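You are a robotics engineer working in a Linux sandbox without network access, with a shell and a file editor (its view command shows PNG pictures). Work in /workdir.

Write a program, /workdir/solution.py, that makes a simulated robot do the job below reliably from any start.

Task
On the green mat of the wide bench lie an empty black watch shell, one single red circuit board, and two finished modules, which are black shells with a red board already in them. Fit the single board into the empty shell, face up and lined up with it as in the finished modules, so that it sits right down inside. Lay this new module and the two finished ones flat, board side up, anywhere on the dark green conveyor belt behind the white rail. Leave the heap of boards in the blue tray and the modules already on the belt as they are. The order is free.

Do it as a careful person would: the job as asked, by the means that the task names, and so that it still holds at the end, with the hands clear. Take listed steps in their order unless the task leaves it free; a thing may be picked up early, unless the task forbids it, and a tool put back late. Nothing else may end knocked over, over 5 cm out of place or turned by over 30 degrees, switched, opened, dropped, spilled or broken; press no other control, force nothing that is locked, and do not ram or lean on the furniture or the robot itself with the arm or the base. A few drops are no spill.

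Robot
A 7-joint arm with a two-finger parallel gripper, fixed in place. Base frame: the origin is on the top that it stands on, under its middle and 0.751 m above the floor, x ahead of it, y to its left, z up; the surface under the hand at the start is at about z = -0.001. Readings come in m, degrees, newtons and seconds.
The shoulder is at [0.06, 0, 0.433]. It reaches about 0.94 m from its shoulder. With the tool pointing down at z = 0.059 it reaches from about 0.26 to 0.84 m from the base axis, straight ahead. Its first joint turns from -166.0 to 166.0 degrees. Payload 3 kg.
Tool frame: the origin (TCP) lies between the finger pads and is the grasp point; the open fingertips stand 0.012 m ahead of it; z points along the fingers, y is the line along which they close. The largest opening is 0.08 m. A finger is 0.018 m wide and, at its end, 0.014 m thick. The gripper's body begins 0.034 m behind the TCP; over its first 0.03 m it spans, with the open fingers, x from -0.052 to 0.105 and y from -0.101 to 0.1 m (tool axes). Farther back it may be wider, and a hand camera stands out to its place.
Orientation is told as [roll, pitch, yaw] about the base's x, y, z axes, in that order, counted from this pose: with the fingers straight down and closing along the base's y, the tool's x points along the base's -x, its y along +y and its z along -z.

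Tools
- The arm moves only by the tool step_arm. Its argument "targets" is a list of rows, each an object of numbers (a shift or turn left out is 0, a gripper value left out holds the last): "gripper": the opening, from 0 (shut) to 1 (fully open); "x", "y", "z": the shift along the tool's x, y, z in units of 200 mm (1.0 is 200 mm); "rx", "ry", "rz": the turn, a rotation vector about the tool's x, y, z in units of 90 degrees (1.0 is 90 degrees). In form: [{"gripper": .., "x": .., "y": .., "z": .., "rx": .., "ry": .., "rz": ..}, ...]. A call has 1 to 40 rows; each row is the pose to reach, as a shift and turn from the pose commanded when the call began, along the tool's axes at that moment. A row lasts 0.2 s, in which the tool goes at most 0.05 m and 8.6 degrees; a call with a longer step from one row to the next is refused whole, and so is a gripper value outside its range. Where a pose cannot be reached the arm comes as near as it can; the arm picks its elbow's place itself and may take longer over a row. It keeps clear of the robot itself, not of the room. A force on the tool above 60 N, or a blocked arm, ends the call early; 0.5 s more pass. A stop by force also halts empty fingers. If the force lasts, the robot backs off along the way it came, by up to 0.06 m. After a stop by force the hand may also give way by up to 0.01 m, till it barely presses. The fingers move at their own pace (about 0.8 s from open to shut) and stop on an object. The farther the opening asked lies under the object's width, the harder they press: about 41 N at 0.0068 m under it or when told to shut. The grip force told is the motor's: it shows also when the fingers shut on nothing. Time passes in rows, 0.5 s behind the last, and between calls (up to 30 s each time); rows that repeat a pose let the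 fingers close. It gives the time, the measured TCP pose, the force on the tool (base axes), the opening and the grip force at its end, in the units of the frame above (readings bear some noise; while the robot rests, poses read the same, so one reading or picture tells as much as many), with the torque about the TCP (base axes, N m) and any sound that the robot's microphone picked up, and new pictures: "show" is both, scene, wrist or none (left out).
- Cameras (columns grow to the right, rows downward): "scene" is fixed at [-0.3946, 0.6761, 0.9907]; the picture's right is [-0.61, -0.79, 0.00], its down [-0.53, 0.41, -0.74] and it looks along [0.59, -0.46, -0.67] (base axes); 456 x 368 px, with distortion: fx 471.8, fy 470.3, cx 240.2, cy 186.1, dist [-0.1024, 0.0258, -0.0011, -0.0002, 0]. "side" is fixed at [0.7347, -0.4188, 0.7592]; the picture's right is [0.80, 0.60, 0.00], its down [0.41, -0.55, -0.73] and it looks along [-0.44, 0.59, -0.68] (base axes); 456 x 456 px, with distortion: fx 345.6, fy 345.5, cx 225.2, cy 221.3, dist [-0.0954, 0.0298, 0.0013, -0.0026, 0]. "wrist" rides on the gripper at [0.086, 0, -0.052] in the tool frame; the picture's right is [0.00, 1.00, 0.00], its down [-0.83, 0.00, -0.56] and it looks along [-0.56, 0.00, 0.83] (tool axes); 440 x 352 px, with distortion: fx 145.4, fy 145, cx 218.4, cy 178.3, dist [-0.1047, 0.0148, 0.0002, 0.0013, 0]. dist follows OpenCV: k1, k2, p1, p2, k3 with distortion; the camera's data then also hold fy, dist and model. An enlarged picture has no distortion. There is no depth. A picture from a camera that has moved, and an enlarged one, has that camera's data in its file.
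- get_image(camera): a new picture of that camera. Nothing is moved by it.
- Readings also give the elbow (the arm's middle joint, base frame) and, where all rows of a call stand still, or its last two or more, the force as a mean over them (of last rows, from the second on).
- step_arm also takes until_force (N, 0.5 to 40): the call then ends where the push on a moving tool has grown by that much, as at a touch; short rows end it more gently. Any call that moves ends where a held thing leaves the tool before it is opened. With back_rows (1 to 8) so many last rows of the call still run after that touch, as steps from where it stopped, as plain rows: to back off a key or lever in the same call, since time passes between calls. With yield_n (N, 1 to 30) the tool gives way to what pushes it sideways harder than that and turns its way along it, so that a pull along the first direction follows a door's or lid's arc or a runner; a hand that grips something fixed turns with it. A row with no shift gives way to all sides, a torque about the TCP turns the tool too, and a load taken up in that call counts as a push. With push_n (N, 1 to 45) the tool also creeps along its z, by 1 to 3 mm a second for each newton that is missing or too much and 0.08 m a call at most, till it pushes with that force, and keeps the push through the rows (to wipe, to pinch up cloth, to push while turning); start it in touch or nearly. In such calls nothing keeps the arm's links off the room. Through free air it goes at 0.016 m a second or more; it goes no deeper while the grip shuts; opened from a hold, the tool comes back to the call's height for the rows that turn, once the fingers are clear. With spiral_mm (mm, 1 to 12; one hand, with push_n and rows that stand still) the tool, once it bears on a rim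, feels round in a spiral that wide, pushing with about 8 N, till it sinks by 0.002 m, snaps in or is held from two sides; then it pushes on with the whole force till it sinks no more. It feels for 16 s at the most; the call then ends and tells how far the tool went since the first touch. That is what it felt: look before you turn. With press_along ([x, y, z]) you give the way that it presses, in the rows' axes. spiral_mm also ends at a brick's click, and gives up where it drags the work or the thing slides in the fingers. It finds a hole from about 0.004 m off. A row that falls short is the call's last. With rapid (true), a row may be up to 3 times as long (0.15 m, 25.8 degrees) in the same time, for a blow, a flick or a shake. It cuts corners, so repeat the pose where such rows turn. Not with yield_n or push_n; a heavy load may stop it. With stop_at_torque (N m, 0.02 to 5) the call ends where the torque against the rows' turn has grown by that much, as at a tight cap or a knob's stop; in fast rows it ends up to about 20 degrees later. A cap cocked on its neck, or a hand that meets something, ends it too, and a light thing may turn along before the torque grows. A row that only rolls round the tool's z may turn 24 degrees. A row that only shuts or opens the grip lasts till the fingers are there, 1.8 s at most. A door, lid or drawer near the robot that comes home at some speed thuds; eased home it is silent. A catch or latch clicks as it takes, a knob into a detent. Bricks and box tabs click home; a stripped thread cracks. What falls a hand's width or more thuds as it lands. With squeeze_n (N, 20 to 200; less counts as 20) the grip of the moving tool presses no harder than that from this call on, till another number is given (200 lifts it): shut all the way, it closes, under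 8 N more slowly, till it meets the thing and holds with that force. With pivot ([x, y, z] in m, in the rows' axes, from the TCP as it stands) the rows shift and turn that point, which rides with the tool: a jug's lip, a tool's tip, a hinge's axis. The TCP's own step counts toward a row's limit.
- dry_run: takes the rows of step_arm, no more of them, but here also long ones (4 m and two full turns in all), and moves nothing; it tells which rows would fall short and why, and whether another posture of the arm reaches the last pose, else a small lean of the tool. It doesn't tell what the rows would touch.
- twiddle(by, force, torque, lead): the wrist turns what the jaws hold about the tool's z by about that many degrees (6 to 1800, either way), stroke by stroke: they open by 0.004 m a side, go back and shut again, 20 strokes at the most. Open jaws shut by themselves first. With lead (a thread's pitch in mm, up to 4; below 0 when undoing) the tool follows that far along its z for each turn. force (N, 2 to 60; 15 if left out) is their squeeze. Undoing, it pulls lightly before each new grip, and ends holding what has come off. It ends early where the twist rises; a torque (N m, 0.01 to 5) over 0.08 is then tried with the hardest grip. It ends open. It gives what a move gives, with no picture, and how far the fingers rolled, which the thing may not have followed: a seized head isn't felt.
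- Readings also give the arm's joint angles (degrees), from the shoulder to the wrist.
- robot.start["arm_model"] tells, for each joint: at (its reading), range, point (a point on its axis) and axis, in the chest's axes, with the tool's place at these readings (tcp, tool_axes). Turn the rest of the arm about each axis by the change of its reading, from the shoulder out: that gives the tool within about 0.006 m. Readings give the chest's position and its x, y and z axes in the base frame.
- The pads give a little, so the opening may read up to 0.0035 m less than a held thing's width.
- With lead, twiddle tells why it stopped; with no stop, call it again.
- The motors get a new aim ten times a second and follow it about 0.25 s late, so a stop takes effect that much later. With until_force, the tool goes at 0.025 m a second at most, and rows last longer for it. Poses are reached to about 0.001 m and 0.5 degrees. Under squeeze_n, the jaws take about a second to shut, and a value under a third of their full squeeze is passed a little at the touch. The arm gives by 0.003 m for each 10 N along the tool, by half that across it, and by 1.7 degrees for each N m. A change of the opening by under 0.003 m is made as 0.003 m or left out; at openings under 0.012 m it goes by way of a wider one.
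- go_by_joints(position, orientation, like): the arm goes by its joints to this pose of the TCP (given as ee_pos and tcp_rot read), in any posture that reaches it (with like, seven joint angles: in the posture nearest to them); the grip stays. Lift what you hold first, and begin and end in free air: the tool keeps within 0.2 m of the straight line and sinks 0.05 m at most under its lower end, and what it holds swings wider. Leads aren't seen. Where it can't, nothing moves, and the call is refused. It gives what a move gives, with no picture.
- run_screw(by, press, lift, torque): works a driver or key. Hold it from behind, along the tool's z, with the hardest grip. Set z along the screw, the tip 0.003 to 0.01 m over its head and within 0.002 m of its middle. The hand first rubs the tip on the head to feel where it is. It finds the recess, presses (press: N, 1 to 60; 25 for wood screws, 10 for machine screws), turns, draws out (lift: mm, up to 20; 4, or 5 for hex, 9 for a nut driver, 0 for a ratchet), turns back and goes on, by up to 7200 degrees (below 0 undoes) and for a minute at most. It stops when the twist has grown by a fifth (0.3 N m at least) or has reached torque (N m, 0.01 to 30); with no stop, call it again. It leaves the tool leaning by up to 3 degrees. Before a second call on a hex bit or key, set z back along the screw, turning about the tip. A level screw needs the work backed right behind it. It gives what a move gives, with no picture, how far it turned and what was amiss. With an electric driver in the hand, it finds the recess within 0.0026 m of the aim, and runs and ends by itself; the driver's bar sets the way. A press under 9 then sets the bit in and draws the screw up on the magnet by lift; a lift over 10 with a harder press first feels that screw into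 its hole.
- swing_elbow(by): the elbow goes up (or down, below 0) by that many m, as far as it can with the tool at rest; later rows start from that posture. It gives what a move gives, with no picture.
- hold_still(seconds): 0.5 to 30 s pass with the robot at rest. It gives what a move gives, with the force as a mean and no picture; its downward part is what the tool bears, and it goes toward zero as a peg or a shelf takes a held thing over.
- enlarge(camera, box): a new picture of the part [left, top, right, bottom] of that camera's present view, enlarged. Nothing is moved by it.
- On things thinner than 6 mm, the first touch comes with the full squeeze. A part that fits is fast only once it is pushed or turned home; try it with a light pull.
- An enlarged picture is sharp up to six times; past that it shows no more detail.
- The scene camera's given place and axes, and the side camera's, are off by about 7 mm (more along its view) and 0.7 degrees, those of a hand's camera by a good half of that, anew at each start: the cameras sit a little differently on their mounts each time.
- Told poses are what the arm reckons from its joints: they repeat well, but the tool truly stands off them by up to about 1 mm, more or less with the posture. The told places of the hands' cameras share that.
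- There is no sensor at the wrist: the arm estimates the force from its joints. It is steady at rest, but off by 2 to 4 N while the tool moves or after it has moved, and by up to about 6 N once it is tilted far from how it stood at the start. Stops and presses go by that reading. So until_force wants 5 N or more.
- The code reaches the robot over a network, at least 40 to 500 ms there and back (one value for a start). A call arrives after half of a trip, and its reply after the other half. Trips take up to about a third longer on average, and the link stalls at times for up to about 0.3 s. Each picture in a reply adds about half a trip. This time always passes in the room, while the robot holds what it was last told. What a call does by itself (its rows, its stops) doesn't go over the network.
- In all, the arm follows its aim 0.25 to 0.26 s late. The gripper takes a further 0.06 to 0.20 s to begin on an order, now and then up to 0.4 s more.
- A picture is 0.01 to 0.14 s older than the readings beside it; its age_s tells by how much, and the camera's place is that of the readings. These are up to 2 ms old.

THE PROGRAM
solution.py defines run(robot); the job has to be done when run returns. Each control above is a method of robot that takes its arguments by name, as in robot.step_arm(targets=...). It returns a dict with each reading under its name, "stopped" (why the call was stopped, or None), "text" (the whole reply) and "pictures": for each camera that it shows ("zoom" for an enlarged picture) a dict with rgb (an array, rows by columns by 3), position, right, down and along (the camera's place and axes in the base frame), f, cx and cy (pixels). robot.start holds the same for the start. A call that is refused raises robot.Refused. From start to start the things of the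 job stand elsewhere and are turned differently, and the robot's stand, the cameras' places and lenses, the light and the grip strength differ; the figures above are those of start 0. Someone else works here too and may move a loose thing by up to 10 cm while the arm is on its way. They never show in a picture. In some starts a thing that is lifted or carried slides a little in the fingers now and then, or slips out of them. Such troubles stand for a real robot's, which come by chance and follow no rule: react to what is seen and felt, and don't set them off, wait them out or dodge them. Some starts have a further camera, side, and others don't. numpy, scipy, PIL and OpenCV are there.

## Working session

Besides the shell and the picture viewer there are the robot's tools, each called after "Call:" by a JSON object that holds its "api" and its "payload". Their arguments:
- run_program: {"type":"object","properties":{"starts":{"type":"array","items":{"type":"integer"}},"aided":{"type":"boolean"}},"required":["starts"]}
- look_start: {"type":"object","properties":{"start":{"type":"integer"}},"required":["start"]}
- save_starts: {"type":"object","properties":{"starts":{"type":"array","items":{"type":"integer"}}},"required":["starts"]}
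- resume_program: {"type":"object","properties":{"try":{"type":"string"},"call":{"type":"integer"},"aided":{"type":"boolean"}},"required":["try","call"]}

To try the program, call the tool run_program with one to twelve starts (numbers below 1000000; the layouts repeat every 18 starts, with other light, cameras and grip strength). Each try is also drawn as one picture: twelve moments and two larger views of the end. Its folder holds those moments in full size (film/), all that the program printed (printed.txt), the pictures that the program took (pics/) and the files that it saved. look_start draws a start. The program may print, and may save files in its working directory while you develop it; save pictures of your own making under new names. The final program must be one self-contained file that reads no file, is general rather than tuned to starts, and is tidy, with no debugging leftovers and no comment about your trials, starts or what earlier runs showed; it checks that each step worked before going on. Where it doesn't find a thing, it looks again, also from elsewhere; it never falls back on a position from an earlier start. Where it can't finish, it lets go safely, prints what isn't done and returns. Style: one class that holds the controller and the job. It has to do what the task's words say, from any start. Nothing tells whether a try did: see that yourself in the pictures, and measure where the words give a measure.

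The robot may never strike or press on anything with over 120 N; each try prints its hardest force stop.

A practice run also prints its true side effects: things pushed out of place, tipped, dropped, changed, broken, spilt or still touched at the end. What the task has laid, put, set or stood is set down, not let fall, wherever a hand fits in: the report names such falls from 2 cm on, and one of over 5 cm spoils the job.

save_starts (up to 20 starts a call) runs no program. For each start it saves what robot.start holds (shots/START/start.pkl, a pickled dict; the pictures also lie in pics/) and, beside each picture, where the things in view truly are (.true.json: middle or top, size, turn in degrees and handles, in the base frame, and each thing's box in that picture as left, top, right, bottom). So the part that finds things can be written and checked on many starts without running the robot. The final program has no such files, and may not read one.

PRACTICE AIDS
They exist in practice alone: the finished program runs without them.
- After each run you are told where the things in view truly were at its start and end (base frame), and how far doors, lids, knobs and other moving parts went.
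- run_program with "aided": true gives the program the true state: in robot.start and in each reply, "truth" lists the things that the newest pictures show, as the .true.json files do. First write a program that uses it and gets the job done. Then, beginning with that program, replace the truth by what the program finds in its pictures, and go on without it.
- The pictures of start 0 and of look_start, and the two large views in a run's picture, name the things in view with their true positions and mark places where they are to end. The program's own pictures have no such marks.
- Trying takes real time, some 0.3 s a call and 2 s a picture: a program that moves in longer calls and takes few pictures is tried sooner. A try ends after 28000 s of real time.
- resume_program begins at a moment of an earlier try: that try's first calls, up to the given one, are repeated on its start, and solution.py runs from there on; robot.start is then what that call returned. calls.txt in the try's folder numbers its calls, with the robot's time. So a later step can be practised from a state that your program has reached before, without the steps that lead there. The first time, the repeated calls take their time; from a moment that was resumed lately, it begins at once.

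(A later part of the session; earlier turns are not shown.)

```bash
cd /workdir && wc -l src/* && cat src/a_vision.py src/b_bench.py
```

```text
  254 src/a_vision.py
  100 src/b_bench.py
   92 src/c_arm0.py
  634 src/c_job.py
   82 src/z_dev.py
 1162 total
"""Fit the loose board into the empty watch shell and lay all three modules on the belt.

Lengths are in metres and angles in degrees unless a name or comment says otherwise.
A part's pose is [x, y, z, yaw, pitch, roll]; its x axis points to the battery end.
"""
from types import SimpleNamespace

import cv2
import numpy as np
from scipy import ndimage
from scipy.optimize import least_squares
from scipy.spatial.transform import Rotation

MM = 0.001
RED, DARK, YELLOW = range(3)                # colour channels, see channels()


# ---------------------------------------------------------------- the parts' shapes

def contour(corners, channel, sign, levels, spacing, use):
    """Edge samples along an anticlockwise polygon (mm).

    levels holds three (outward growth, height) pairs, of which the one that looks outermost
    makes the edge; sign is 1 if the channel is higher inside; use is for 'search' and 'fit'.
    """
    ring = np.vstack([corners, corners[:1]]).astype(float)
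    steps = np.diff(ring, axis=0)
    ends = np.r_[0, np.cumsum(np.linalg.norm(steps, axis=1))]
    count = round(ends[-1] / spacing)
    samples = []
    for s in (np.arange(count) + 0.5) * ends[-1] / count:
        k = np.searchsorted(ends, s) - 1
        along = steps[k] / np.linalg.norm(steps[k])
        xy, normal = ring[k] + (s - ends[k]) * along, np.array([along[1], -along[0]])
        samples.append(([np.r_[xy + grow * normal, z] * MM for grow, z in levels],
                        np.r_[normal, 0], channel, sign, 'search' in use, 'fit' in use))
    return samples


def box(x, y, half_x, half_y, radius=0.0):
    """Corners of a rectangle with rounded corners; a disc if the radius is its half size."""
    corners = []
    for k, (sx, sy) in enumerate([(1, 1), (-1, 1), (-1, -1), (1, -1)]):
        for a in np.radians(90 * k + np.linspace(0, 90, 7 if radius else 1)):
            corners.append((x + sx * (half_x - radius) + radius * np.cos(a),
                            y + sy * (half_y - radius) + radius * np.sin(a)))
    return np.array(corners)


def shape(*contours):
    names = ('points', 'normal', 'channel', 'sign', 'search', 'fit')
    return dict(zip(names, map(np.array, zip(*sum(contours, [])))))


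def flat(z):
    return (0, z), (0, z), (0, z)


def raised(z):
    return (0, z), (0, 0), (0, 0)


# Shell: origin in the middle of the rim's top. Outer wall, brass pins, display, orange tab.
SHELL = shape(
    contour(box(0, 0, 18.55, 15.45, 6.3), DARK, 1, ((0, -0.2), (0.95, -3.0), (0.95, -6.5)),
            2.0, 'search fit'),
    *[contour(box(x, y, 0.72, 0.72, 0.72), DARK, -1, flat(0), 0.56, 'fit')
      for x in (-16.27, 16.27) for y in (-13.25, 13.25)])
FLOOR = shape(
    contour(box(0, 0, 13.4, 10.5), DARK, -1, flat(-5.8), 4.0, 'search'),
    contour(box(-8.6, 0, 3.9, 6.05), YELLOW, 1, flat(-5.7), 1.5, 'search'))
EMPTY_SHELL = {key: np.concatenate([SHELL[key], FLOOR[key]]) for key in SHELL}
# Board: origin in the middle of the red face. Outline, rings, chip, plugs, bead, battery, motor.
BOARD_OUTLINE = np.array([(15.8, 12.8), (-11.2, 12.8), (-15.8, 8.2), (-15.8, -12.8), (15.8, -12.8)])
BOARD = shape(
    contour(BOARD_OUTLINE, RED, 1, ((0, 0), (0, -0.6), (0, -0.6)), 1.6, 'search fit'),
    contour(box(-13.4, -10.1, 1.4, 1.4, 1.4), RED, -1, flat(0), 1.1, 'fit'),
    contour(box(12.2, 10.3, 1.4, 1.4, 1.4), RED, -1, flat(0), 1.1, 'fit'),
    contour(box(-2.0, 1.8, 2.6, 2.6), RED, -1, raised(0.9), 1.3, 'search fit'),
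    contour(box(-12.6, -0.6, 1.3, 5.8), RED, -1, raised(1.4), 1.8, 'search fit'),
    contour(box(-1.6, -4.7, 7.9, 1.8), RED, -1, flat(1.2), 3.0, 'search'),
    contour(np.array([(21.1, 8.1), (23.1, -7.9), (28.4, -7.2), (26.4, 8.8)]),
            YELLOW, 1, flat(1.7), 2.5, 'search'),
    contour(box(-6.0, 23.3, 4.0, 4.0, 4.0), DARK, 1, flat(4.5), 3.0, 'search'))


# ---------------------------------------------------------------- geometry

def wrap(angle):
    return (angle + 180.0) % 360.0 - 180.0


def turn(yaw, pitch=0.0, roll=0.0):
    return Rotation.from_euler('ZYX', [yaw, pitch, roll], degrees=True).as_matrix()


def angles(matrix):
    return Rotation.from_matrix(matrix).as_euler('ZYX', degrees=True)


def compose(frame, pose):
    """A pose given in a frame, told in the base frame."""
    axes = turn(*frame[3:])
    return np.r_[frame[:3] + axes @ pose[:3], angles(axes @ turn(*pose[3:]))]


def relative(frame, pose):
    """A pose given in the base frame, told in a frame."""
    axes = turn(*frame[3:])
    return np.r_[(pose[:3] - frame[:3]) @ axes, angles(axes.T @ turn(*pose[3:]))]


def level(xy, z, yaw):
    return np.r_[xy[:2], z, yaw, 0.0, 0.0]


def apart(a, b):
    """Distance in plan."""
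    return np.linalg.norm(a[..., :2] - b[..., :2], axis=-1)


def remount(picture, error):
    """The picture with its camera shifted and turned by error (camera axes, m and rad)."""
    axes = np.column_stack([picture['right'], picture['down'], picture['along']])
    return dict(picture, eye=picture['position'] + axes @ error[:3],
                axes=axes @ Rotation.from_rotvec(error[3:6]).as_matrix())


def project(view, points):
    """Pixels of points; those that the lens cannot show land far outside the picture."""
    local = (np.asarray(points) - view['eye']) @ view['axes']
    x, y = (local[..., k] / np.maximum(local[..., 2], 1e-4) for k in (0, 1))
    k1, k2, p1, p2, k3 = view.get('dist', np.zeros(5))
    r2 = x * x + y * y
    radial = 1 + r2 * (k1 + r2 * (k2 + r2 * k3))
    u = view['f'] * (x * radial + 2 * p1 * x * y + p2 * (r2 + 2 * x * x)) + view['cx']
    v = view.get('fy', view['f']) * (y * radial + 2 * p2 * x * y + p1 * (r2 + 2 * y * y))
    return np.where((r2 < 6)[..., None], np.stack([u, v + view['cy']], -1), -1e4)


def sample(view, image, points):
    """The image's values at a two-dimensional array of points; NaN where it does not show them."""
    pixels = project(view, points).astype(np.float32)
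    return cv2.remap(image, pixels, None, cv2.INTER_LINEAR, borderValue=[np.nan] * 3)


def channels(rgb):
    """Redness, darkness and yellowness, each scaled so that a clear edge is a step of about 1."""
    r, g, b = np.moveaxis(rgb.astype(np.float32), -1, 0)
    return np.dstack([((r + b) / 2 - g) / 40, -np.log(g + 10) / 0.4, ((r + g) / 2 - b) / 50])


# ---------------------------------------------------------------- finding a part in a picture

def facing(view, model, pose, scale):
    """Each edge sample's outermost point, and how steeply its side faces away from the camera."""
    eye = turn(*pose[3:]).T @ (view['eye'] - pose[:3])
    rays = model['points'][:, 0] * scale - eye
    away = np.sum(rays * model['normal'], axis=1) / np.abs(rays[:, 2])
    reach = (np.sum(model['points'] * model['normal'][:, None], axis=2)
             + model['points'][:, :, 2] * away[:, None])
    return model['points'][np.arange(len(away)), reach.argmax(axis=1)], away


def search(view, model, centre, radius, scale, yaws=range(0, 360, 4)):
    """Slide and turn the model over a level plane through centre; gives (score, pose)."""
    half, margin = round(radius / MM), 42
    ticks = np.arange(-2 * (half + margin), 2 * (half + margin) + 1) * MM / 2
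    grid = np.stack([*np.meshgrid(ticks, ticks), np.zeros((len(ticks),) * 2)], -1) + centre
    plan = cv2.GaussianBlur(sample(view, view['channels'], grid), (5, 5), 1.2)
    steps = []
    for a in np.radians(np.arange(0, 360, 15)):
        inner, outer = (cv2.warpAffine(plan, np.float32([[1, 0, d * np.cos(a)], [0, 1, d * np.sin(a)]]),
                                       plan.shape[:2])[::2, ::2] for d in (2, -2))
        steps.append(np.ascontiguousarray(np.moveaxis(np.nan_to_num(np.tanh(inner - outer)), -1, 0)))
    slope = (centre - view['eye'])[:2] / (view['eye'][2] - centre[2])
    used, best = model['search'], (-1.0, None)
    for yaw in yaws:
        points = facing(view, model, np.r_[centre, yaw, 0, 0], scale)[0][used] @ turn(yaw).T * scale
        cells = np.round((points[:, :2] + points[:, 2:] * slope) / MM).astype(int) + margin
        normals = model['normal'][used] @ turn(yaw).T
        ways = np.round(np.degrees(np.arctan2(normals[:, 1], normals[:, 0])) / 15).astype(int) % 24
        total = np.zeros((2 * half + 1,) * 2, np.float32)
        for (i, j), way, channel, sign in zip(np.clip(cells, 0, 2 * margin), ways,
                                              model['channel'][used], model['sign'][used]):
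            total += sign * steps[way][channel, j:j + 2 * half + 1, i:i + 2 * half + 1]
        j, i = np.unravel_index(total.argmax(), total.shape)
        if total[j, i] / used.sum() > best[0]:
            best = total[j, i] / used.sum(), np.r_[centre + [(i - half) * MM, (j - half) * MM, 0], yaw, 0, 0]
    return best


def find_edges(view, model, pose, scale, reach, hidden=None):
    """Where the picture has the model's edges, within reach of where the pose puts them."""
    points, away = facing(view, model, pose, scale)
    walled = model['points'][:, 0, 2] > model['points'][:, 1, 2]
    outer = walled & (np.abs(points[:, :2]).max(axis=1) > 0.008)
    used = model['fit'] & ~(outer & (away < -0.2))
    axes, normals, points = turn(*pose[3:]), model['normal'][used], points[used]
    tangents = np.cross([0, 0, 1], normals)
    world = points * scale @ axes.T + pose[:3]
    step = 0.08 * MM
    offsets = np.arange(-round(reach / step) - 8, round(reach / step) + 9) * step
    lines = world[:, None] + offsets[:, None] * (normals @ axes.T)[:, None]
    profile = sum(sample(view, view['channels'], lines + side * (tangents @ axes.T)[:, None])
                  for side in (-0.15 * MM, 0, 0.15 * MM)) / 3
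    profile = profile[np.arange(len(points)), :, model['channel'][used]] * model['sign'][used, None]
    visible = np.isfinite(profile).all(axis=1)
    if hidden is not None:
        visible &= np.array([cv2.pointPolygonTest(hidden, tuple(pixel), True) < -4
                             for pixel in project(view, world)])
    fall = -5.0 * ndimage.gaussian_filter1d(np.nan_to_num(profile), 2.0, axis=1, order=1)
    peak = (fall[:, 8:-8] >= fall[:, 7:-9]) & (fall[:, 8:-8] > fall[:, 9:-7])
    merit = np.tanh(fall[:, 8:-8]) * peak * (1 - 0.5 * (offsets[8:-8] / reach) ** 2)
    k = merit.argmax(axis=1) + 8
    before, top, after = (fall[np.arange(len(k)), k + d] for d in (-1, 0, 1))
    found = visible & (merit.max(axis=1) > 0.15)
    shift = offsets[k] + step * (after - before) / np.maximum(2 * (2 * top - before - after), 1e-6)
    pixels = project(view, world + shift[:, None] * (normals @ axes.T))
    return dict(points=points[found], tangents=tangents[found], pixels=pixels[found],
                expected=max(visible.sum(), used.sum() / 3))


def misfit(view, edges, pose, scale):
    """How far (mm) each found edge lies from the model's edge."""
    axes = turn(*pose[3:])
    world = edges['points'] * scale @ axes.T + pose[:3]
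    here = project(view, world)
    way = project(view, world + MM * edges['tangents'] @ axes.T) - here
    off = edges['pixels'] - here
    across = (way[:, 0] * off[:, 1] - way[:, 1] * off[:, 0]) / (np.linalg.norm(way, axis=1) + 1e-9)
    return across * ((world - view['eye']) @ view['axes'][:, 2]) / view['f'] / MM


def soften(residuals, width):
    """Residuals in units of width, such that least squares all but ignores the large ones."""
    return np.sign(residuals) * np.sqrt(np.log1p((residuals / width) ** 2))


def fit(view, model, guess, scale, slack, hidden=None):
    """Refine a pose; slack is how far each of its numbers may stray from the guess.

    Gives the pose, the share of the visible edges that agree with it, and those edges.
    """
    pose, slack = np.array(guess, float), np.array(slack, float)
    grain = max(0.1, 0.6 * np.linalg.norm(pose[:3] - view['eye']) / view['f'] / MM)
    for reach in (2.0, 1.4, 0.9, 0.6, 0.4):
        edges = find_edges(view, model, pose, scale, max(reach, 2 * grain) * MM, hidden)
        width = max(reach / 4, grain)
        pose = guess + slack * least_squares(
            lambda x: np.r_[soften(misfit(view, edges, guess + slack * x, scale), width), x],
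            (pose - guess) / slack, method='lm', max_nfev=100).x
    agree = np.abs(misfit(view, edges, pose, scale)) < 2.5 * grain
    return pose, agree.sum() / edges['expected'], edges


# ---------------------------------------------------------------- finding the bench

CELL = 0.004                                # the maps' grid, square about the base
TICKS = np.arange(-1.0, 1.0, CELL)
RAIL_BAND = 0.034                           # the rail and its blurred edges, to either side


def level_grid(yaw, xs, ys, z):
    """Points of a level plane, rows along the yaw's x axis."""
    return np.stack([*np.meshgrid(xs, ys), np.full((len(ys), len(xs)), z)], -1) @ turn(yaw).T


def find_rail(views, z, yaws, distances):
    """The white band with the mat before it and the darker belt behind it.

    Gives its direction (the belt is to its left), its distance from the base and the length seen.
    """
    along, side = np.arange(-1.2, 1.2, 0.015), round(0.036 / (distances[1] - distances[0]))
    length = np.zeros((len(yaws), len(distances)))
    for view in views:
        r, g, b = np.moveaxis(view['scenery'], -1, 0)
        tones = np.dstack([np.log(np.minimum(r, b) + 15), np.log(g + 15), (g - r) / (g + 15)])
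        for k, yaw in enumerate(yaws):
            plan = sample(view, tones, level_grid(yaw, along, distances, z))
            near, band, far = plan[:-2 * side], plan[side:-side], plan[2 * side:]
            lighter = np.minimum(band[..., 0] - near[..., 0], band[..., 0] - far[..., 0])
            vote = (np.clip(lighter / 1.2, 0, 1) * (band[..., 2] < 0.2) * (near[..., 2] > 0.15)
                    * (far[..., 2] > 0.15) * np.clip((near[..., 1] - far[..., 1]) / 0.2, 0, 1))
            length[k, side:-side] += np.nansum(vote, axis=1) * 0.015
    length = ndimage.uniform_filter1d(length, side | 1, axis=1)
    k, j = np.unravel_index(length.argmax(), length.shape)
    return yaws[k], distances[j], length[k, j]


def disc(radius):
    return cv2.getStructuringElement(cv2.MORPH_ELLIPSE, (2 * round(radius / CELL) + 1,) * 2)


def bulk(mask, radius, area):
    """Those patches of a map that are wide enough for a disc and larger than an area."""
    wide = cv2.morphologyEx(mask.astype(np.uint8), cv2.MORPH_OPEN, disc(radius))
    _, labels, stats, _ = cv2.connectedComponentsWithStats(wide)
    return (labels > 0) & (stats[labels, cv2.CC_STAT_AREA] * CELL ** 2 > area)


def distance_from(mask):
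    return ndimage.distance_transform_edt(~mask) * CELL


def look_up(chart, points):
    """A map's values at points."""
    i, j = np.moveaxis(np.round((points[..., :2] - TICKS[0]) / CELL).astype(int), -1, 0)
    return chart[np.clip(j, 0, len(TICKS) - 1), np.clip(i, 0, len(TICKS) - 1)]


def covered_ground(view, grid, depth):
    """Maps of where the view shows something on the mat, rail or belt, and of all that it shows."""
    plan = sample(view, view['scenery'], grid)
    seen = np.isfinite(plan[..., 0])
    red, green, _ = np.moveaxis(cv2.GaussianBlur(np.log(np.nan_to_num(plan) + 15), (3, 3), 0.7), -1, 0)
    smooth = cv2.morphologyEx(green, cv2.MORPH_GRADIENT, disc(0.008)) < 0.22
    mat = bulk(seen & smooth & (green - red > 0.06) & (depth < 0), 0.016, 0.03)
    reddish = cv2.dilate((red - green > 0.3).astype(np.uint8), disc(0.008)) > 0
    covered = ((depth < -RAIL_BAND) & ~mat) | ((depth > RAIL_BAND) & (green - red < 0.25)) | reddish
    return covered & seen, seen


# ---------------------------------------------------------------- the arm's links

def arm_frames(model, joints):
    """Each joint's point and axis, and the tool's place and axes, in the chest's frame."""
    spin, shift, points, axes = np.eye(3), np.zeros(3), [], []
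    for point, axis, change in zip(model['point'], model['axis'], np.radians(joints - model['at'])):
        points.append(spin @ point + shift)
        axes.append(spin @ axis)
        swing = cv2.Rodrigues(axes[-1] * change)[0]
        spin, shift = swing @ spin, swing @ (shift - points[-1]) + points[-1]
    return points, axes, spin @ model['tcp'] + shift, spin @ np.transpose(model['tool_axes'])


def solve_joints(model, joints, place, axes, roll):
    """Joint angles near the given ones for a tool pose, the forearm rolled as near roll as it can."""
    def errors(q):
        _, _, tool, tool_axes = arm_frames(model, q)
        return np.r_[(tool - place) / MM, 200 * (tool_axes - axes).ravel(), 0.02 * (q[4] - roll)]

    low, high = np.transpose(model['range']) + [[6], [-6]]
    result = least_squares(errors, np.clip(joints, low + 1, high - 1), bounds=(low, high), max_nfev=60)
    return result.x if np.abs(result.fun[:-1]).max() < 2 else None


def forearm_balls(model, joints):
    """Centres and radii of balls that cover the wrist (the first two) and the forearm."""
    points, axes, _, _ = arm_frames(model, joints)
    up, aside, radius = np.transpose([(0, -0.01, 0.055), (0, 0.08, 0.055), (0.1, 0.08, 0.035),
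                                      (0.14, 0.075, 0.035), (0.18, 0.07, 0.035),
                                      (0.21, 0, 0.06), (0.27, 0, 0.06)])
    return points[5] - np.outer(up, axes[4]) + np.outer(aside, axes[5]), radius
```

```bash
cd /workdir && cat src/c_job.py
```

```text
# ---------------------------------------------------------------- the job

TOOL_DOWN = np.diag([-1.0, 1.0, -1.0])      # the tool's axes at zero yaw, pitch and roll
TIPS = 0.0127                               # the fingertips stand this far below the TCP
HAND = np.array([(0, 0.07, 0.035), (0, -0.07, 0.035), (-0.075, 0, 0.04), (0.01, 0, 0.045)])
CLEAR_ROWS = 205                            # rows of the wrist picture above the fingers
RIM, SEAT, LOOSE = 0.0093, -0.0042, 0.0016  # rim over mat, seated board over rim, loose over mat
LIFT = 0.026                                # carries a part clear of other parts and the rail
OVERHEAD = 0.40                             # TCP height that clears all that stands on the mat
SHELF = 0.37                                # the underside of the shelf over the belt
RISE_DEPTH, TURN_DEPTH, LAY_DEPTH = -0.19, -0.11, 0.07    # distances behind the rail's middle
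REACH = 0.755                               # from the first joint's axis, with the tool down
BATTERY_GRIP = np.array([0.0325, 0.0014, -0.0005, 7.3, 0, 0])    # the battery's underside
MODULE_GRIP = np.array([0.0095, 0, -RIM, 0, 0, 0])               # clear of the motor
MODULES = 3


class WatchJob:
    """Drives the arm, keeps what is known of the bench, and does the job.

    A step that finds something amiss raises RuntimeError; the job then looks at the mat afresh.
    """

    def __init__(self, robot):
        self.robot = robot
        self.model = robot.start['arm_model']
        self.chest = np.array(robot.start['chest position'])
        self.shoulder = self.chest + self.model['point'][0]
        self.tool = np.zeros(6)             # the measured pose; its yaw counts on past half a turn
        self.read(robot.start)
        self.first_tool = self.tool
        self.mount, self.scale, self.calibrated = np.zeros(6), 1.0, False
        self.mat = 0.0                      # height, set by touch
        self.rail = None                    # yaw and distance
        self.middle = None                  # of the work
        self.room = None                    # map of the distance from tall things
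        self.gap = None                     # map of the distance from things on the belt
        self.held = None                    # the held board's pose in the hand
        self.source = None                  # where the hand took it
        self.shell = None                   # the empty shell's last pose, till its board is home
        self.laid = 0

    # ------------------------------------------------------------ moving

    def read(self, reply):
        roll, pitch, yaw = reply['tcp_rot']
        self.tool = np.r_[reply['ee_pos'], self.tool[3] + wrap(yaw - self.tool[3]), pitch, roll]
        self.joints = np.array(reply['joint angles'], float)
        self.opening = reply['opening']
        return reply

    def step(self, poses, **options):
        """Pass through poses; tells whether the arm got through without a stop."""
        axes, rows = turn(*self.tool[3:]) @ TOOL_DOWN, []
        for pose in poses:
            spin = Rotation.from_matrix(axes.T @ turn(*pose[3:]) @ TOOL_DOWN).as_rotvec(degrees=True)
            values = np.r_[(pose[:3] - self.tool[:3]) @ axes / 0.2, spin / 90]
            rows.append(dict(zip(('x', 'y', 'z', 'rx', 'ry', 'rz'), map(float, values))))
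        return not self.read(self.robot.step_arm(targets=rows, **options))['stopped']

    def line(self, goal, **options):
        """Go straight to a pose, easing in and out."""
        way = goal - self.tool
        pace = 0.04 if self.held is None else 0.025
        count = int(max(np.linalg.norm(way[:3]) / pace, np.linalg.norm(way[3:]) / 7.5)) + 1
        shares = np.cumsum(np.r_[0.5, np.ones(count - 1), 0.5]) / count
        poses = self.tool + np.outer(shares, way)
        for k in range(0, len(poses), 20):
            if not self.step(poses[k:k + 20], **options):
                raise RuntimeError('a move was stopped')

    def nearby(self, pose):
        """The pose, with its yaw counted from the tool's."""
        return np.r_[pose[:3], self.tool[3] + wrap(pose[3] - self.tool[3]), pose[4:]]

    def settle(self, goal, tolerance=0.0006):
        """Go to a pose close by, and correct for the joints' friction."""
        goal = self.nearby(goal)
        for _ in range(4):
            error = goal - self.tool
            if np.linalg.norm(error[:3]) < tolerance and np.abs(error[3:]).max() < 0.5:
                return
            self.line(goal)

    def rise(self):
        """Go straight up or down to the height of travel."""
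        self.settle(np.r_[self.tool[:2], self.mat + TIPS + LIFT, self.tool[3:]], 0.002)

    def feel_down(self, z):
        """Sink towards a height; tells whether something was touched on the way."""
        heights = np.linspace(self.tool[2], z, min(40, int((self.tool[2] - z) / 0.002) + 2))[1:]
        return not self.step([np.r_[self.tool[:2], h, self.tool[3:]] for h in heights], until_force=5)

    def jaws(self, width):
        self.read(self.robot.step_arm(targets=[{'gripper': min(width / 0.08, 1.0)}] * 2, squeeze_n=35))

    def bearing(self, point):
        x, y = point[:2] - self.shoulder[:2]
        return np.degrees(np.arctan2(y, x))

    def on_bench(self, along, depth):
        """The point so far along the rail and behind it."""
        return turn(self.rail[0])[:2, :2] @ [along, self.rail[1] + depth]

    def along(self, points):
        return points[..., :2] @ turn(self.rail[0])[:2, 0]

    def depth(self, points):
        return points[..., :2] @ turn(self.rail[0])[:2, 1] - self.rail[1]

    def grid(self):
        return level_grid(0, TICKS, TICKS, self.mat)

    def open_spot(self, near, depth=TURN_DEPTH):
        """The nearest place where the hand and wrist have room to turn."""
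        grid = self.grid()
        radius = apart(grid, self.shoulder)
        lack = np.max([0.18 - self.room, self.depth(grid) - depth, 0.36 - radius, radius - 0.68], axis=0)
        cost = apart(grid, near) + 5 * np.maximum(lack, 0)
        return grid.reshape(-1, 3)[cost.argmin(), :2]

    def leeway(self, pose):
        """How far the hand at a pose stays from tall things and from the ends of its reach."""
        centres = pose[:2] + HAND[:, :2] @ turn(pose[3])[:2, :2].T
        radius = apart(pose, self.shoulder)
        return min((look_up(self.room, centres) - HAND[:, 2]).min(),
                   3 * (REACH + 0.01 - radius), radius - 0.2, 0.03)

    def easiest(self, poses):
        """Of poses that serve alike, the one with the most leeway and the least twist."""
        return max(poses, key=lambda p: self.leeway(p) - 2e-5 * abs(wrap(p[3] - self.bearing(p) - 30)))

    def pose_elbow(self, goal):
        """Swing the elbow so that the wrist and forearm will clear the furniture at the goal."""
        def posture(pose, roll):
            return solve_joints(self.model, self.joints, pose[:3] - self.chest,
                                turn(*pose[3:]) @ TOOL_DOWN, roll)

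        def clearance(roll):
            joints = posture(goal, roll)
            if joints is None:
                return -1.0
            centres, radii = forearm_balls(self.model, joints)
            centres = centres + self.chest
            before, below = -0.01 - self.depth(centres), self.mat + SHELF - centres[:, 2]
            shelf = np.where(np.minimum(before, below) > 0, np.hypot(before, below),
                             np.maximum(before, below))
            return min((shelf - radii).min(), (look_up(self.room, centres) - radii)[:2].min(), 0.04)

        now = self.joints[4]
        if clearance(now) > 0.035:
            return
        roll = max(range(-60, 61, 15), key=lambda r: clearance(r) - 1e-4 * abs(r))
        here = self.tool
        for share in np.linspace(0, 1, round(abs(roll - now) / 25) + 1)[1:]:
            joints = posture(here, now + share * (roll - now))
            if joints is not None:
                self.read(self.robot.go_by_joints(
                    position=here[:3].tolist(), orientation=wrap(here[:2:-1]).tolist(),
                    like=joints.tolist()))

    def travel(self, goal):
        """Cross the mat at the height of travel; large turns are made where there is room."""
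        self.rise()
        z = self.mat + TIPS + LIFT
        centre = self.bearing(goal) + 50
        goal = np.r_[goal[:3], centre + wrap(goal[3] - centre), goal[4:]]
        if abs(self.nearby(goal)[3] - centre) < 185:
            goal = self.nearby(goal)
        if apart(goal, self.tool) > 0.07 or abs(goal[3] - self.tool[3]) > 25:
            self.creep(level(self.open_spot(self.tool), z, self.tool[3]))
            self.creep(level(self.open_spot(goal), z, goal[3]))
            self.pose_elbow(goal)
        self.creep(goal)

    def creep(self, goal):
        """Go straight to a pose; slowly and by feel if the way is tight."""
        if np.abs((goal - self.tool) / [MM, MM, MM, 0.5, 0.5, 0.5]).max() > 3:
            tight = min(map(self.leeway, np.linspace(self.tool, goal, 12))) < 0.01
            self.line(goal, **({'until_force': 12} if tight else {}))

    # ------------------------------------------------------------ looking

    def wide_view(self, camera, picture):
        view = remount(picture, self.mount if camera == 'wrist' else np.zeros(6))
        view['scenery'] = picture['rgb'].astype(np.float32)
        if camera == 'wrist':
            view['scenery'][CLEAR_ROWS:] = np.nan
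        view['channels'] = channels(view['scenery'])
        return view

    def look(self, camera='wrist'):
        return self.wide_view(camera, self.robot.get_image(camera=camera)['pictures'][camera])

    def zoom(self, centre, radius):
        """An enlarged wrist view of a level disc."""
        first = remount(self.robot.start['pictures']['wrist'], self.mount)
        ring = centre[:3] + radius * np.array([turn(a)[:, 0] for a in range(0, 360, 30)])
        in_hand = (ring - self.tool[:3]) @ turn(*self.tool[3:])
        pixels = project(first, self.first_tool[:3] + in_hand @ turn(*self.first_tool[3:]).T)
        size = np.array(first['rgb'].shape[1::-1])
        low, high = np.clip([pixels.min(axis=0), pixels.max(axis=0)], 0, size)
        half = size * max(((high - low) / size).max(), 1 / 6) / 2
        middle = np.clip((low + high) / 2, half, size - half)
        reply = self.robot.enlarge(camera='wrist', box=[int(x) for x in np.r_[middle - half, middle + half]])
        view = remount(reply['pictures']['zoom'], self.mount)
        view['channels'] = channels(view['rgb'])
        return view

    def identify(self, spot, radius):
        """The loose board, empty shell or module within radius of a spot, or None."""
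        centre = np.r_[spot[:2], self.mat + RIM * self.scale]
        view = self.zoom(centre, radius + 0.025)
        as_shell, shell = search(view, EMPTY_SHELL, centre, radius, self.scale)
        as_board, board = search(view, BOARD, centre - [0, 0, 0.006], radius, self.scale)
        if as_shell > max(0.42, 2.2 * as_board):
            return SimpleNamespace(kind='shell', pose=shell, view=view)
        if as_board < 0.25:
            return None
        framed = search(view, SHELL, board[:3] - [0, 0, SEAT], 0.003, self.scale, [board[3]])[0]
        return SimpleNamespace(kind='module' if framed > 0.43 else 'board', pose=board, view=view)

    def measure(self, spot):
        """Identify the part at a spot close under the camera and fit its pose, or give None."""
        part = self.identify(spot, 0.018)
        if part is None:
            return None
        model, tilt = (SHELL, 0.5) if part.kind == 'shell' else (BOARD, 4)
        part.pose, agree, part.edges = fit(part.view, model, part.pose, self.scale,
                                           [0.004, 0.004, 0.004, 6, tilt, tilt])
        return part if agree > 0.55 else None

    def viewpoint(self, pose, yaw, beyond=0.033):
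        """A pose of the hand that has a part between the camera and the fingers."""
        return level(pose[:2] + beyond * turn(yaw)[:2, 0], self.mat + TIPS + LIFT, yaw)

    def visit(self, part):
        """Go to a part and measure it, from other sides too if need be."""
        turns = (BATTERY_GRIP[3],) if part.kind == 'board' else (0, 180)
        first = self.easiest([self.viewpoint(part.pose, part.pose[3] + a) for a in turns])
        others = [self.viewpoint(part.pose, first[3] + a, 0.05) for a in (24, -24)]
        for pose in [first] + [p for p in others if self.leeway(p) > 0]:
            self.travel(pose)
            seen = self.measure(part.pose)
            if seen is not None:
                return seen
        raise RuntimeError(f'the {part.kind} is not where it was')

    def calibrate(self, part):
        """Find how the wrist camera sits, and the parts' scale, from views round one part."""
        part = self.visit(part)
        sightings, yaw = [part], self.tool[3]
        way = np.sign(self.bearing(self.tool) + 45 - yaw)
        for angle, beyond in ((0, 0.075), (55, 0.045), (110, 0.033), (-55, 0.045), (-110, 0.033)):
            pose = self.viewpoint(part.pose, yaw + way * angle, beyond)
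            if len(sightings) < 4 and self.leeway(pose) > 0:
                self.travel(pose)
                seen = self.measure(part.pose)
                if seen is not None:
                    sightings.append(seen)
        if len(sightings) < 3:
            raise RuntimeError('too few views to calibrate the camera')
        for seen in sightings:
            good = np.abs(misfit(seen.view, seen.edges, seen.pose, self.scale)) < 0.3
            seen.edges = {key: seen.edges[key][good] for key in ('points', 'tangents', 'pixels')}
        height = {'board': LOOSE, 'shell': RIM, 'module': RIM + SEAT}[part.kind]
        guess = np.r_[np.zeros(6), 1.0, level(part.pose, self.mat + height, part.pose[3])]
        slack = np.r_[[0.004] * 3, [0.006] * 3, 0.02, 0.01, 0.01, 0.0003, 5, 2, 2]

        def errors(x):
            mount, (scale,), pose = np.split(guess + slack * x, [6, 7])
            return np.concatenate([misfit(remount(s.view, mount), s.edges, pose, scale)
                                   for s in sightings])

        x = least_squares(lambda x: np.r_[errors(x), x], np.zeros(len(guess)), method='lm').x
        if errors(x).std() > 0.4:
            raise RuntimeError(f'the views of the {part.kind} do not agree')
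        self.mount, (self.scale,), _ = np.split(guess + slack * x, [6, 7])
        self.calibrated = True

    def find_bench(self):
        """Find the rail, and bring the hand out from beside the shelf and up."""
        views = [self.wide_view(*item) for item in self.robot.start['pictures'].items()]
        for twist in (-40, 80, 0):
            *self.rail, length = find_rail(views, self.mat, np.arange(-180, 180, 1.5),
                                           np.arange(0.2, 1.2, 0.006))
            if length > 0.2:
                break
            self.line(self.tool + [0, 0, 0, twist, 0, 0], until_force=10)
< truncated lines 292-329 >
...       return
            spot = grid.reshape(-1, 3)[(width - 0.03 * apart(grid, self.middle) - (width < 0.012)).argmax()]
            part = self.identify(spot, 0.03)
            tried = tried + [spot]
            if (part is not None and look_up(self.room, part.pose) > 0.012 and look_up(self.gap, part.pose) > 0.015
                    and all(apart(part.pose, other.pose) > 0.022 for other in parts)):
                parts.append(part)

    def all_found(self, parts):
        kinds = [part.kind for part in parts]
        return (kinds.count('board') == kinds.count('shell') and self.laid < MODULES
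                and self.laid + kinds.count('module') + kinds.count('board') >= MODULES)

    def overhead(self, shift, twist):
        """A wrist view from high over the middle of the work."""
        if self.tool[2] < OVERHEAD - 0.05:
            self.travel(level(self.open_spot(self.middle, RISE_DEPTH), self.tool[2], self.tool[3]))
            self.line(level(self.tool, OVERHEAD, self.bearing(self.tool)))
        spot = self.on_bench(self.along(self.middle) + shift, RISE_DEPTH - 0.02)
        self.line(level(spot, OVERHEAD, self.bearing(spot) + twist))
        return self.look()

    def survey(self):
        """Find the parts that are not yet on the belt."""
        parts = []
        if self.room is None:
            view = self.overhead(0, 0)
            self.chart([view])
            self.scan(view, parts, [])
            if parts:
                self.middle = np.mean([part.pose[:2] for part in parts], axis=0)
            views = [self.overhead(0, twist) for twist in (-90, 100, 0)]
            self.chart(views)
            parts = [p for p in parts if look_up(self.room, p.pose) > 0 and self.depth(p.pose) < 0]
            for view in views:
                self.scan(view, parts, [])
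        for shift, twist in ((0, 0), (0, -80), (0, 90), (0.15, 40), (-0.15, -40)):
            if self.all_found(parts):
                break
            self.scan(self.overhead(shift, twist), parts, [])
            if self.laid >= MODULES:
                break
        if self.shell is not None and {'board'} == {p.kind for p in parts} - {'module'}:
            parts.append(SimpleNamespace(kind='shell', pose=self.shell))    # under the board
        return parts

    def come_down(self, parts):
        """From overhead to the height of travel; the first time, feel for the mat."""
        spots = [self.open_spot(self.middle + 0.08 * turn(a)[:2, 0], RISE_DEPTH) for a in range(0, 360, 30)]
        spot = max(spots, key=lambda s: min(apart(s, part.pose) for part in parts))
        self.jaws(0.034)
        self.line(level(spot, OVERHEAD, self.bearing(spot)))
        self.line(level(spot, self.mat + TIPS + LIFT + 0.01, self.tool[3]))
        if not self.calibrated:
            if not self.feel_down(self.mat + TIPS - 0.03):
                raise RuntimeError('the mat was not felt')
            self.mat = self.tool[2] - TIPS
        self.rise()

    # ------------------------------------------------------------ handling

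    def take(self, part):
        """Grip the loose board by its battery, or a module by its shell, and lift it."""
        loose = part.kind == 'board'
        offset, width = (BATTERY_GRIP, 0.016) if loose else (MODULE_GRIP - [0, 0, SEAT, 0, 0, 0], 0.033)
        grip = compose(part.pose, np.r_[offset[:3] * self.scale, offset[3:]])
        if not loose and abs(wrap(grip[3] - self.tool[3])) > 90:
            grip[3] += 180
        self.jaws(width * self.scale + 0.014)
        self.travel(level(grip, self.mat + TIPS + LIFT, grip[3]))
        self.settle(level(grip, grip[2] + TIPS + 0.014, grip[3]))
        again = self.board_at(part.pose)
        if again is None or apart(again, part.pose) > 0.003:
            raise RuntimeError(f'the {part.kind} has moved')
        touched = self.feel_down(grip[2] + TIPS - 0.005)
        if touched and self.tool[2] - TIPS > grip[2] + 0.003:
            raise RuntimeError(f'something is in the way beside the {part.kind}')
        bottom = self.tool[2] if touched else -1.0
        self.settle(level(grip, max(bottom + 0.0007, grip[2] + TIPS - 0.001), grip[3]))
        self.jaws(0.0)
        if abs(self.opening - width * self.scale) > 0.004:
            raise RuntimeError(f'the fingers missed the {part.kind}')
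        self.held, self.source = relative(self.tool, part.pose), self.tool
        self.rise()
        self.check_hold()

    def board_at(self, pose, view=None):
        """The exact pose of a board that ought to be about at a pose, or None."""
        view = view or self.zoom(pose, 0.036)
        rough = search(view, BOARD, pose[:3], 0.012, self.scale, pose[3] + np.arange(-28, 29, 4))[1]
        slack = [0.004, 0.004, 0.004, 6, 8, 4]
        fits = [fit(view, BOARD, guess, self.scale, slack) for guess in (pose, np.r_[rough[:4], pose[4:]])]
        found, agree, _ = max(fits, key=lambda result: result[1])
        return found if agree > 0.55 else None

    def check_hold(self, view=None):
        """See that the part is still between the fingers, and how it sits there now."""
        pose = self.board_at(compose(self.tool, self.held), view) if self.opening > 0.008 else None
        if pose is None:
            raise RuntimeError('the part is not in the hand as it should be')
        self.held = relative(self.tool, pose)
        return pose

    def carrying(self, pose):
        """The tool's pose that brings the held board to a pose."""
        tool = compose(pose, relative(self.held, np.zeros(6)))
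        if np.abs(tool[4:]).max() > 14:
            raise RuntimeError('the part hangs askew in the fingers')
        return tool

    def set_down(self):
        """Lower what is held till it stands, let go and rise."""
        if not self.feel_down(self.mat + TIPS - 0.012):
            raise RuntimeError('nothing was felt under the part')
        self.release()

    def release(self):
        self.jaws(self.opening + 0.01)
        self.held = None
        self.rise()

    def let_go(self):
        """After trouble: put a part that is still held back where it was, and free the hand."""
        if self.held is not None and self.opening > 0.008:
            try:
                self.travel(level(self.source, self.mat + TIPS + LIFT, self.source[3]))
            except (RuntimeError, self.robot.Refused) as trouble:
                print(f'Setting the part down here: {trouble}.')
            self.feel_down(self.mat + TIPS - 0.012)
        if self.tool[2] < self.mat + 0.1:
            self.release()

    # ------------------------------------------------------------ the steps

    def find_shell(self):
        """With the board in the hand, go beside the empty shell and measure it."""
        for attempt in range(4):
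            above = level(self.shell, self.mat + LIFT, self.shell[3])
            poses = [self.carrying(compose(above, np.array([x, y, 0, 0, 0, 0])))
                     for x, y in ((0.045, 0), (0.01, 0.045), (0.01, -0.052))]
            poses.sort(key=lambda p: max(self.depth(p), 0) - self.leeway(p))
            self.travel(poses[attempt % 2])
            self.check_hold()
            part = self.measure(self.shell)
            if part is not None and part.kind == 'shell':
                self.shell = level(part.pose, part.pose[2], part.pose[3])
                return
            self.look_around()
        raise RuntimeError('the empty shell cannot be measured')

    def look_around(self):
        """Search the mat round the shell's last place, turning the hand over it."""
        for twist in (None, 0, 90, 180, -90):
            if twist is not None:
                pose = level(self.shell, self.mat + TIPS + LIFT, self.bearing(self.shell) + twist)
                if self.leeway(pose) < 0:
                    continue
                self.travel(pose)
            centre = np.r_[self.shell[:2], self.mat + RIM * self.scale]
            score, pose = search(self.look(), FLOOR, centre, 0.13, self.scale, range(0, 360, 6))
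            part = self.identify(pose, 0.015) if score > 0.4 else None
            if part is not None and part.kind == 'shell':
                self.shell = part.pose
                return
        raise RuntimeError('the empty shell is not where it was')

    def shell_under(self, view, board, guess):
        """The pose of the shell that a board partly hides, or None."""
        corners = np.c_[BOARD_OUTLINE * MM * self.scale, np.zeros(len(BOARD_OUTLINE))]
        hidden = project(view, board[:3] + corners @ turn(*board[3:]).T).astype(np.float32)
        rough = search(view, SHELL, guess[:3], 0.006, self.scale, guess[3] + np.arange(-12, 13, 3))[1]
        slack = [0.003, 0.003, 0.0005, 5, 0.3, 0.3]
        fits = [fit(view, SHELL, start, self.scale, slack, hidden) for start in (guess, rough)]
        pose, agree, _ = max(fits, key=lambda result: result[1])
        return pose if agree > 0.6 else None

    def line_up(self):
        """Bring the held board just over the shell's opening, by what the camera shows of both."""
        for height in (0.008, 0.003, 0.003, 0.003, 0.003):
            target = level(self.shell, self.shell[2] + height, self.shell[3])
            self.settle(self.carrying(target), 0.0003)
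            view = self.zoom(self.shell, 0.034)
            board = self.check_hold(view)
            shell = self.shell_under(view, board, self.shell)
            if shell is None:
                return False
            self.shell = level(shell, shell[2], shell[3])
            off = relative(self.shell, board)
            if height < 0.005 and np.abs(off[:2]).max() < 0.0004 and abs(off[3]) < 1:
                break
        return True

    def insert(self):
        """Lower the held board into the shell, and let go of it there."""
        for _ in range(3):
            self.find_shell()
            self.travel(self.carrying(level(self.shell, self.mat + LIFT, self.shell[3])))
            for _ in range(3):
                if not self.line_up():
                    break
                self.feel_down(self.tool[2] - 0.012)
                if self.check_hold()[2] < self.shell[2] - 0.0015:
                    self.release()
                    return
                self.line(self.tool + [0, 0, 0.007, 0, 0, 0])
        raise RuntimeError('the board does not go into the shell')

    def seating(self, module):
        """The pose of a module's board, told from its shell."""
        guess = level(module.pose, module.pose[2] - SEAT * self.scale, module.pose[3])
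        shell = self.shell_under(module.view, module.pose, guess)
        if shell is None:
            raise RuntimeError('the shell round the board cannot be measured')
        return relative(shell, module.pose), shell

    def press(self, module):
        """Push the board home with the shut fingertips."""
        off, shell = self.seating(module)
        self.jaws(0.0)
        pose = self.easiest([self.viewpoint(shell, shell[3] + a, 0) for a in (90, -90)])
        self.travel(self.viewpoint(shell, pose[3], 0.02))
        board = self.board_at(module.pose)
        if board is None or apart(board, module.pose) > 0.003:
            raise RuntimeError('the new module has moved')
        self.settle(pose)
        self.settle(level(pose, shell[2] + TIPS + 0.003, pose[3]), 0.0004)
        if not self.feel_down(shell[2] + TIPS - 0.008):
            raise RuntimeError('the board was not felt')
        for force in (20, 32, 45):
            self.step([self.tool] * 8, push_n=force)
        self.rise()
        self.jaws(0.047)

    def belt_place(self):
        """A free place on the belt for the held module's board, straight across the rail."""
        yaw = self.rail[0] + 90 + 180 * round(self.held[3] / 180)
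        depth = LAY_DEPTH + (0.018 if abs(self.held[3]) > 90 else 0)
        places = [level(self.on_bench(self.along(self.middle) + shift, depth), self.mat + LIFT, yaw)
                  for shift in np.arange(-0.3, 0.3, 0.005)]
        return max(places, key=lambda p: 3 * min(look_up(self.gap, p), 0.045)
                   + self.leeway(self.carrying(p)) - 0.03 * apart(p, self.middle))

    def on_belt(self, module):
        """Whether a module lies flat behind the rail, with its battery and motor."""
        ends = np.array([(-20, -17, 0), (-20, 17, 0), (-6, 28, 0), (20, 17, 0), (20, -17, 0), (43, 3, 0)])
        depths = self.depth(module.pose[:3] + ends * MM * self.scale @ turn(module.pose[3]).T)
        return depths.min() > 0.03 and np.abs(module.pose[4:]).max() < 8

    def deliver(self, module):
        """See that a module's board is home, and lay the module on the belt."""
        module = self.visit(module)
        if module.kind != 'module':
            raise RuntimeError('the board is not in its shell')
        if self.shell is not None and apart(self.shell, module.pose) < 0.02:
            self.press(module)
            module = self.visit(module)
            self.shell = None
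        self.seating(module)
        if not self.on_belt(module):
            self.take(module)
            place = self.belt_place()
            self.travel(self.carrying(place))
            self.check_hold()
            self.settle(self.carrying(place), 0.002)
            self.set_down()
            module = self.measure(place)
            if module is None or module.kind != 'module' or not self.on_belt(module):
                raise RuntimeError('the module is not seen lying flat on the belt')
        self.gap = np.minimum(self.gap, np.maximum(apart(self.grid(), module.pose) - 0.028, 0))
        self.laid += 1

    def work(self, parts):
        """Do all that can be done with the parts found."""
        first = {part.kind: part for part in reversed(parts)}
        modules = [part for part in parts if part.kind == 'module']
        self.come_down(parts)
        if not self.calibrated:
            self.calibrate(min(parts, key=lambda p: apart(p.pose, self.open_spot(p.pose))
                               + 0.03 * (p.kind != 'board')))
        if 'board' in first and 'shell' in first:
            self.shell = first['shell'].pose
            self.take(self.visit(first['board']))
            self.insert()
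            self.deliver(SimpleNamespace(kind='module', pose=self.shell))
        for module in sorted(modules, key=lambda part: -self.depth(part.pose)):
            self.deliver(module)

    def run(self):
        try:
            self.find_bench()
            for _ in range(8):
                try:
                    parts = self.survey()
                    if not parts:
                        break
                    self.work(parts)
                except (RuntimeError, self.robot.Refused) as trouble:
                    print(f'Looking again: {trouble}.')
                    self.let_go()
        except (RuntimeError, self.robot.Refused) as trouble:
            print(f'Stopping: {trouble}.')
        print(f'{self.laid} of {MODULES} modules lie on the belt.')


def run(robot):
    WatchJob(robot).run()
```

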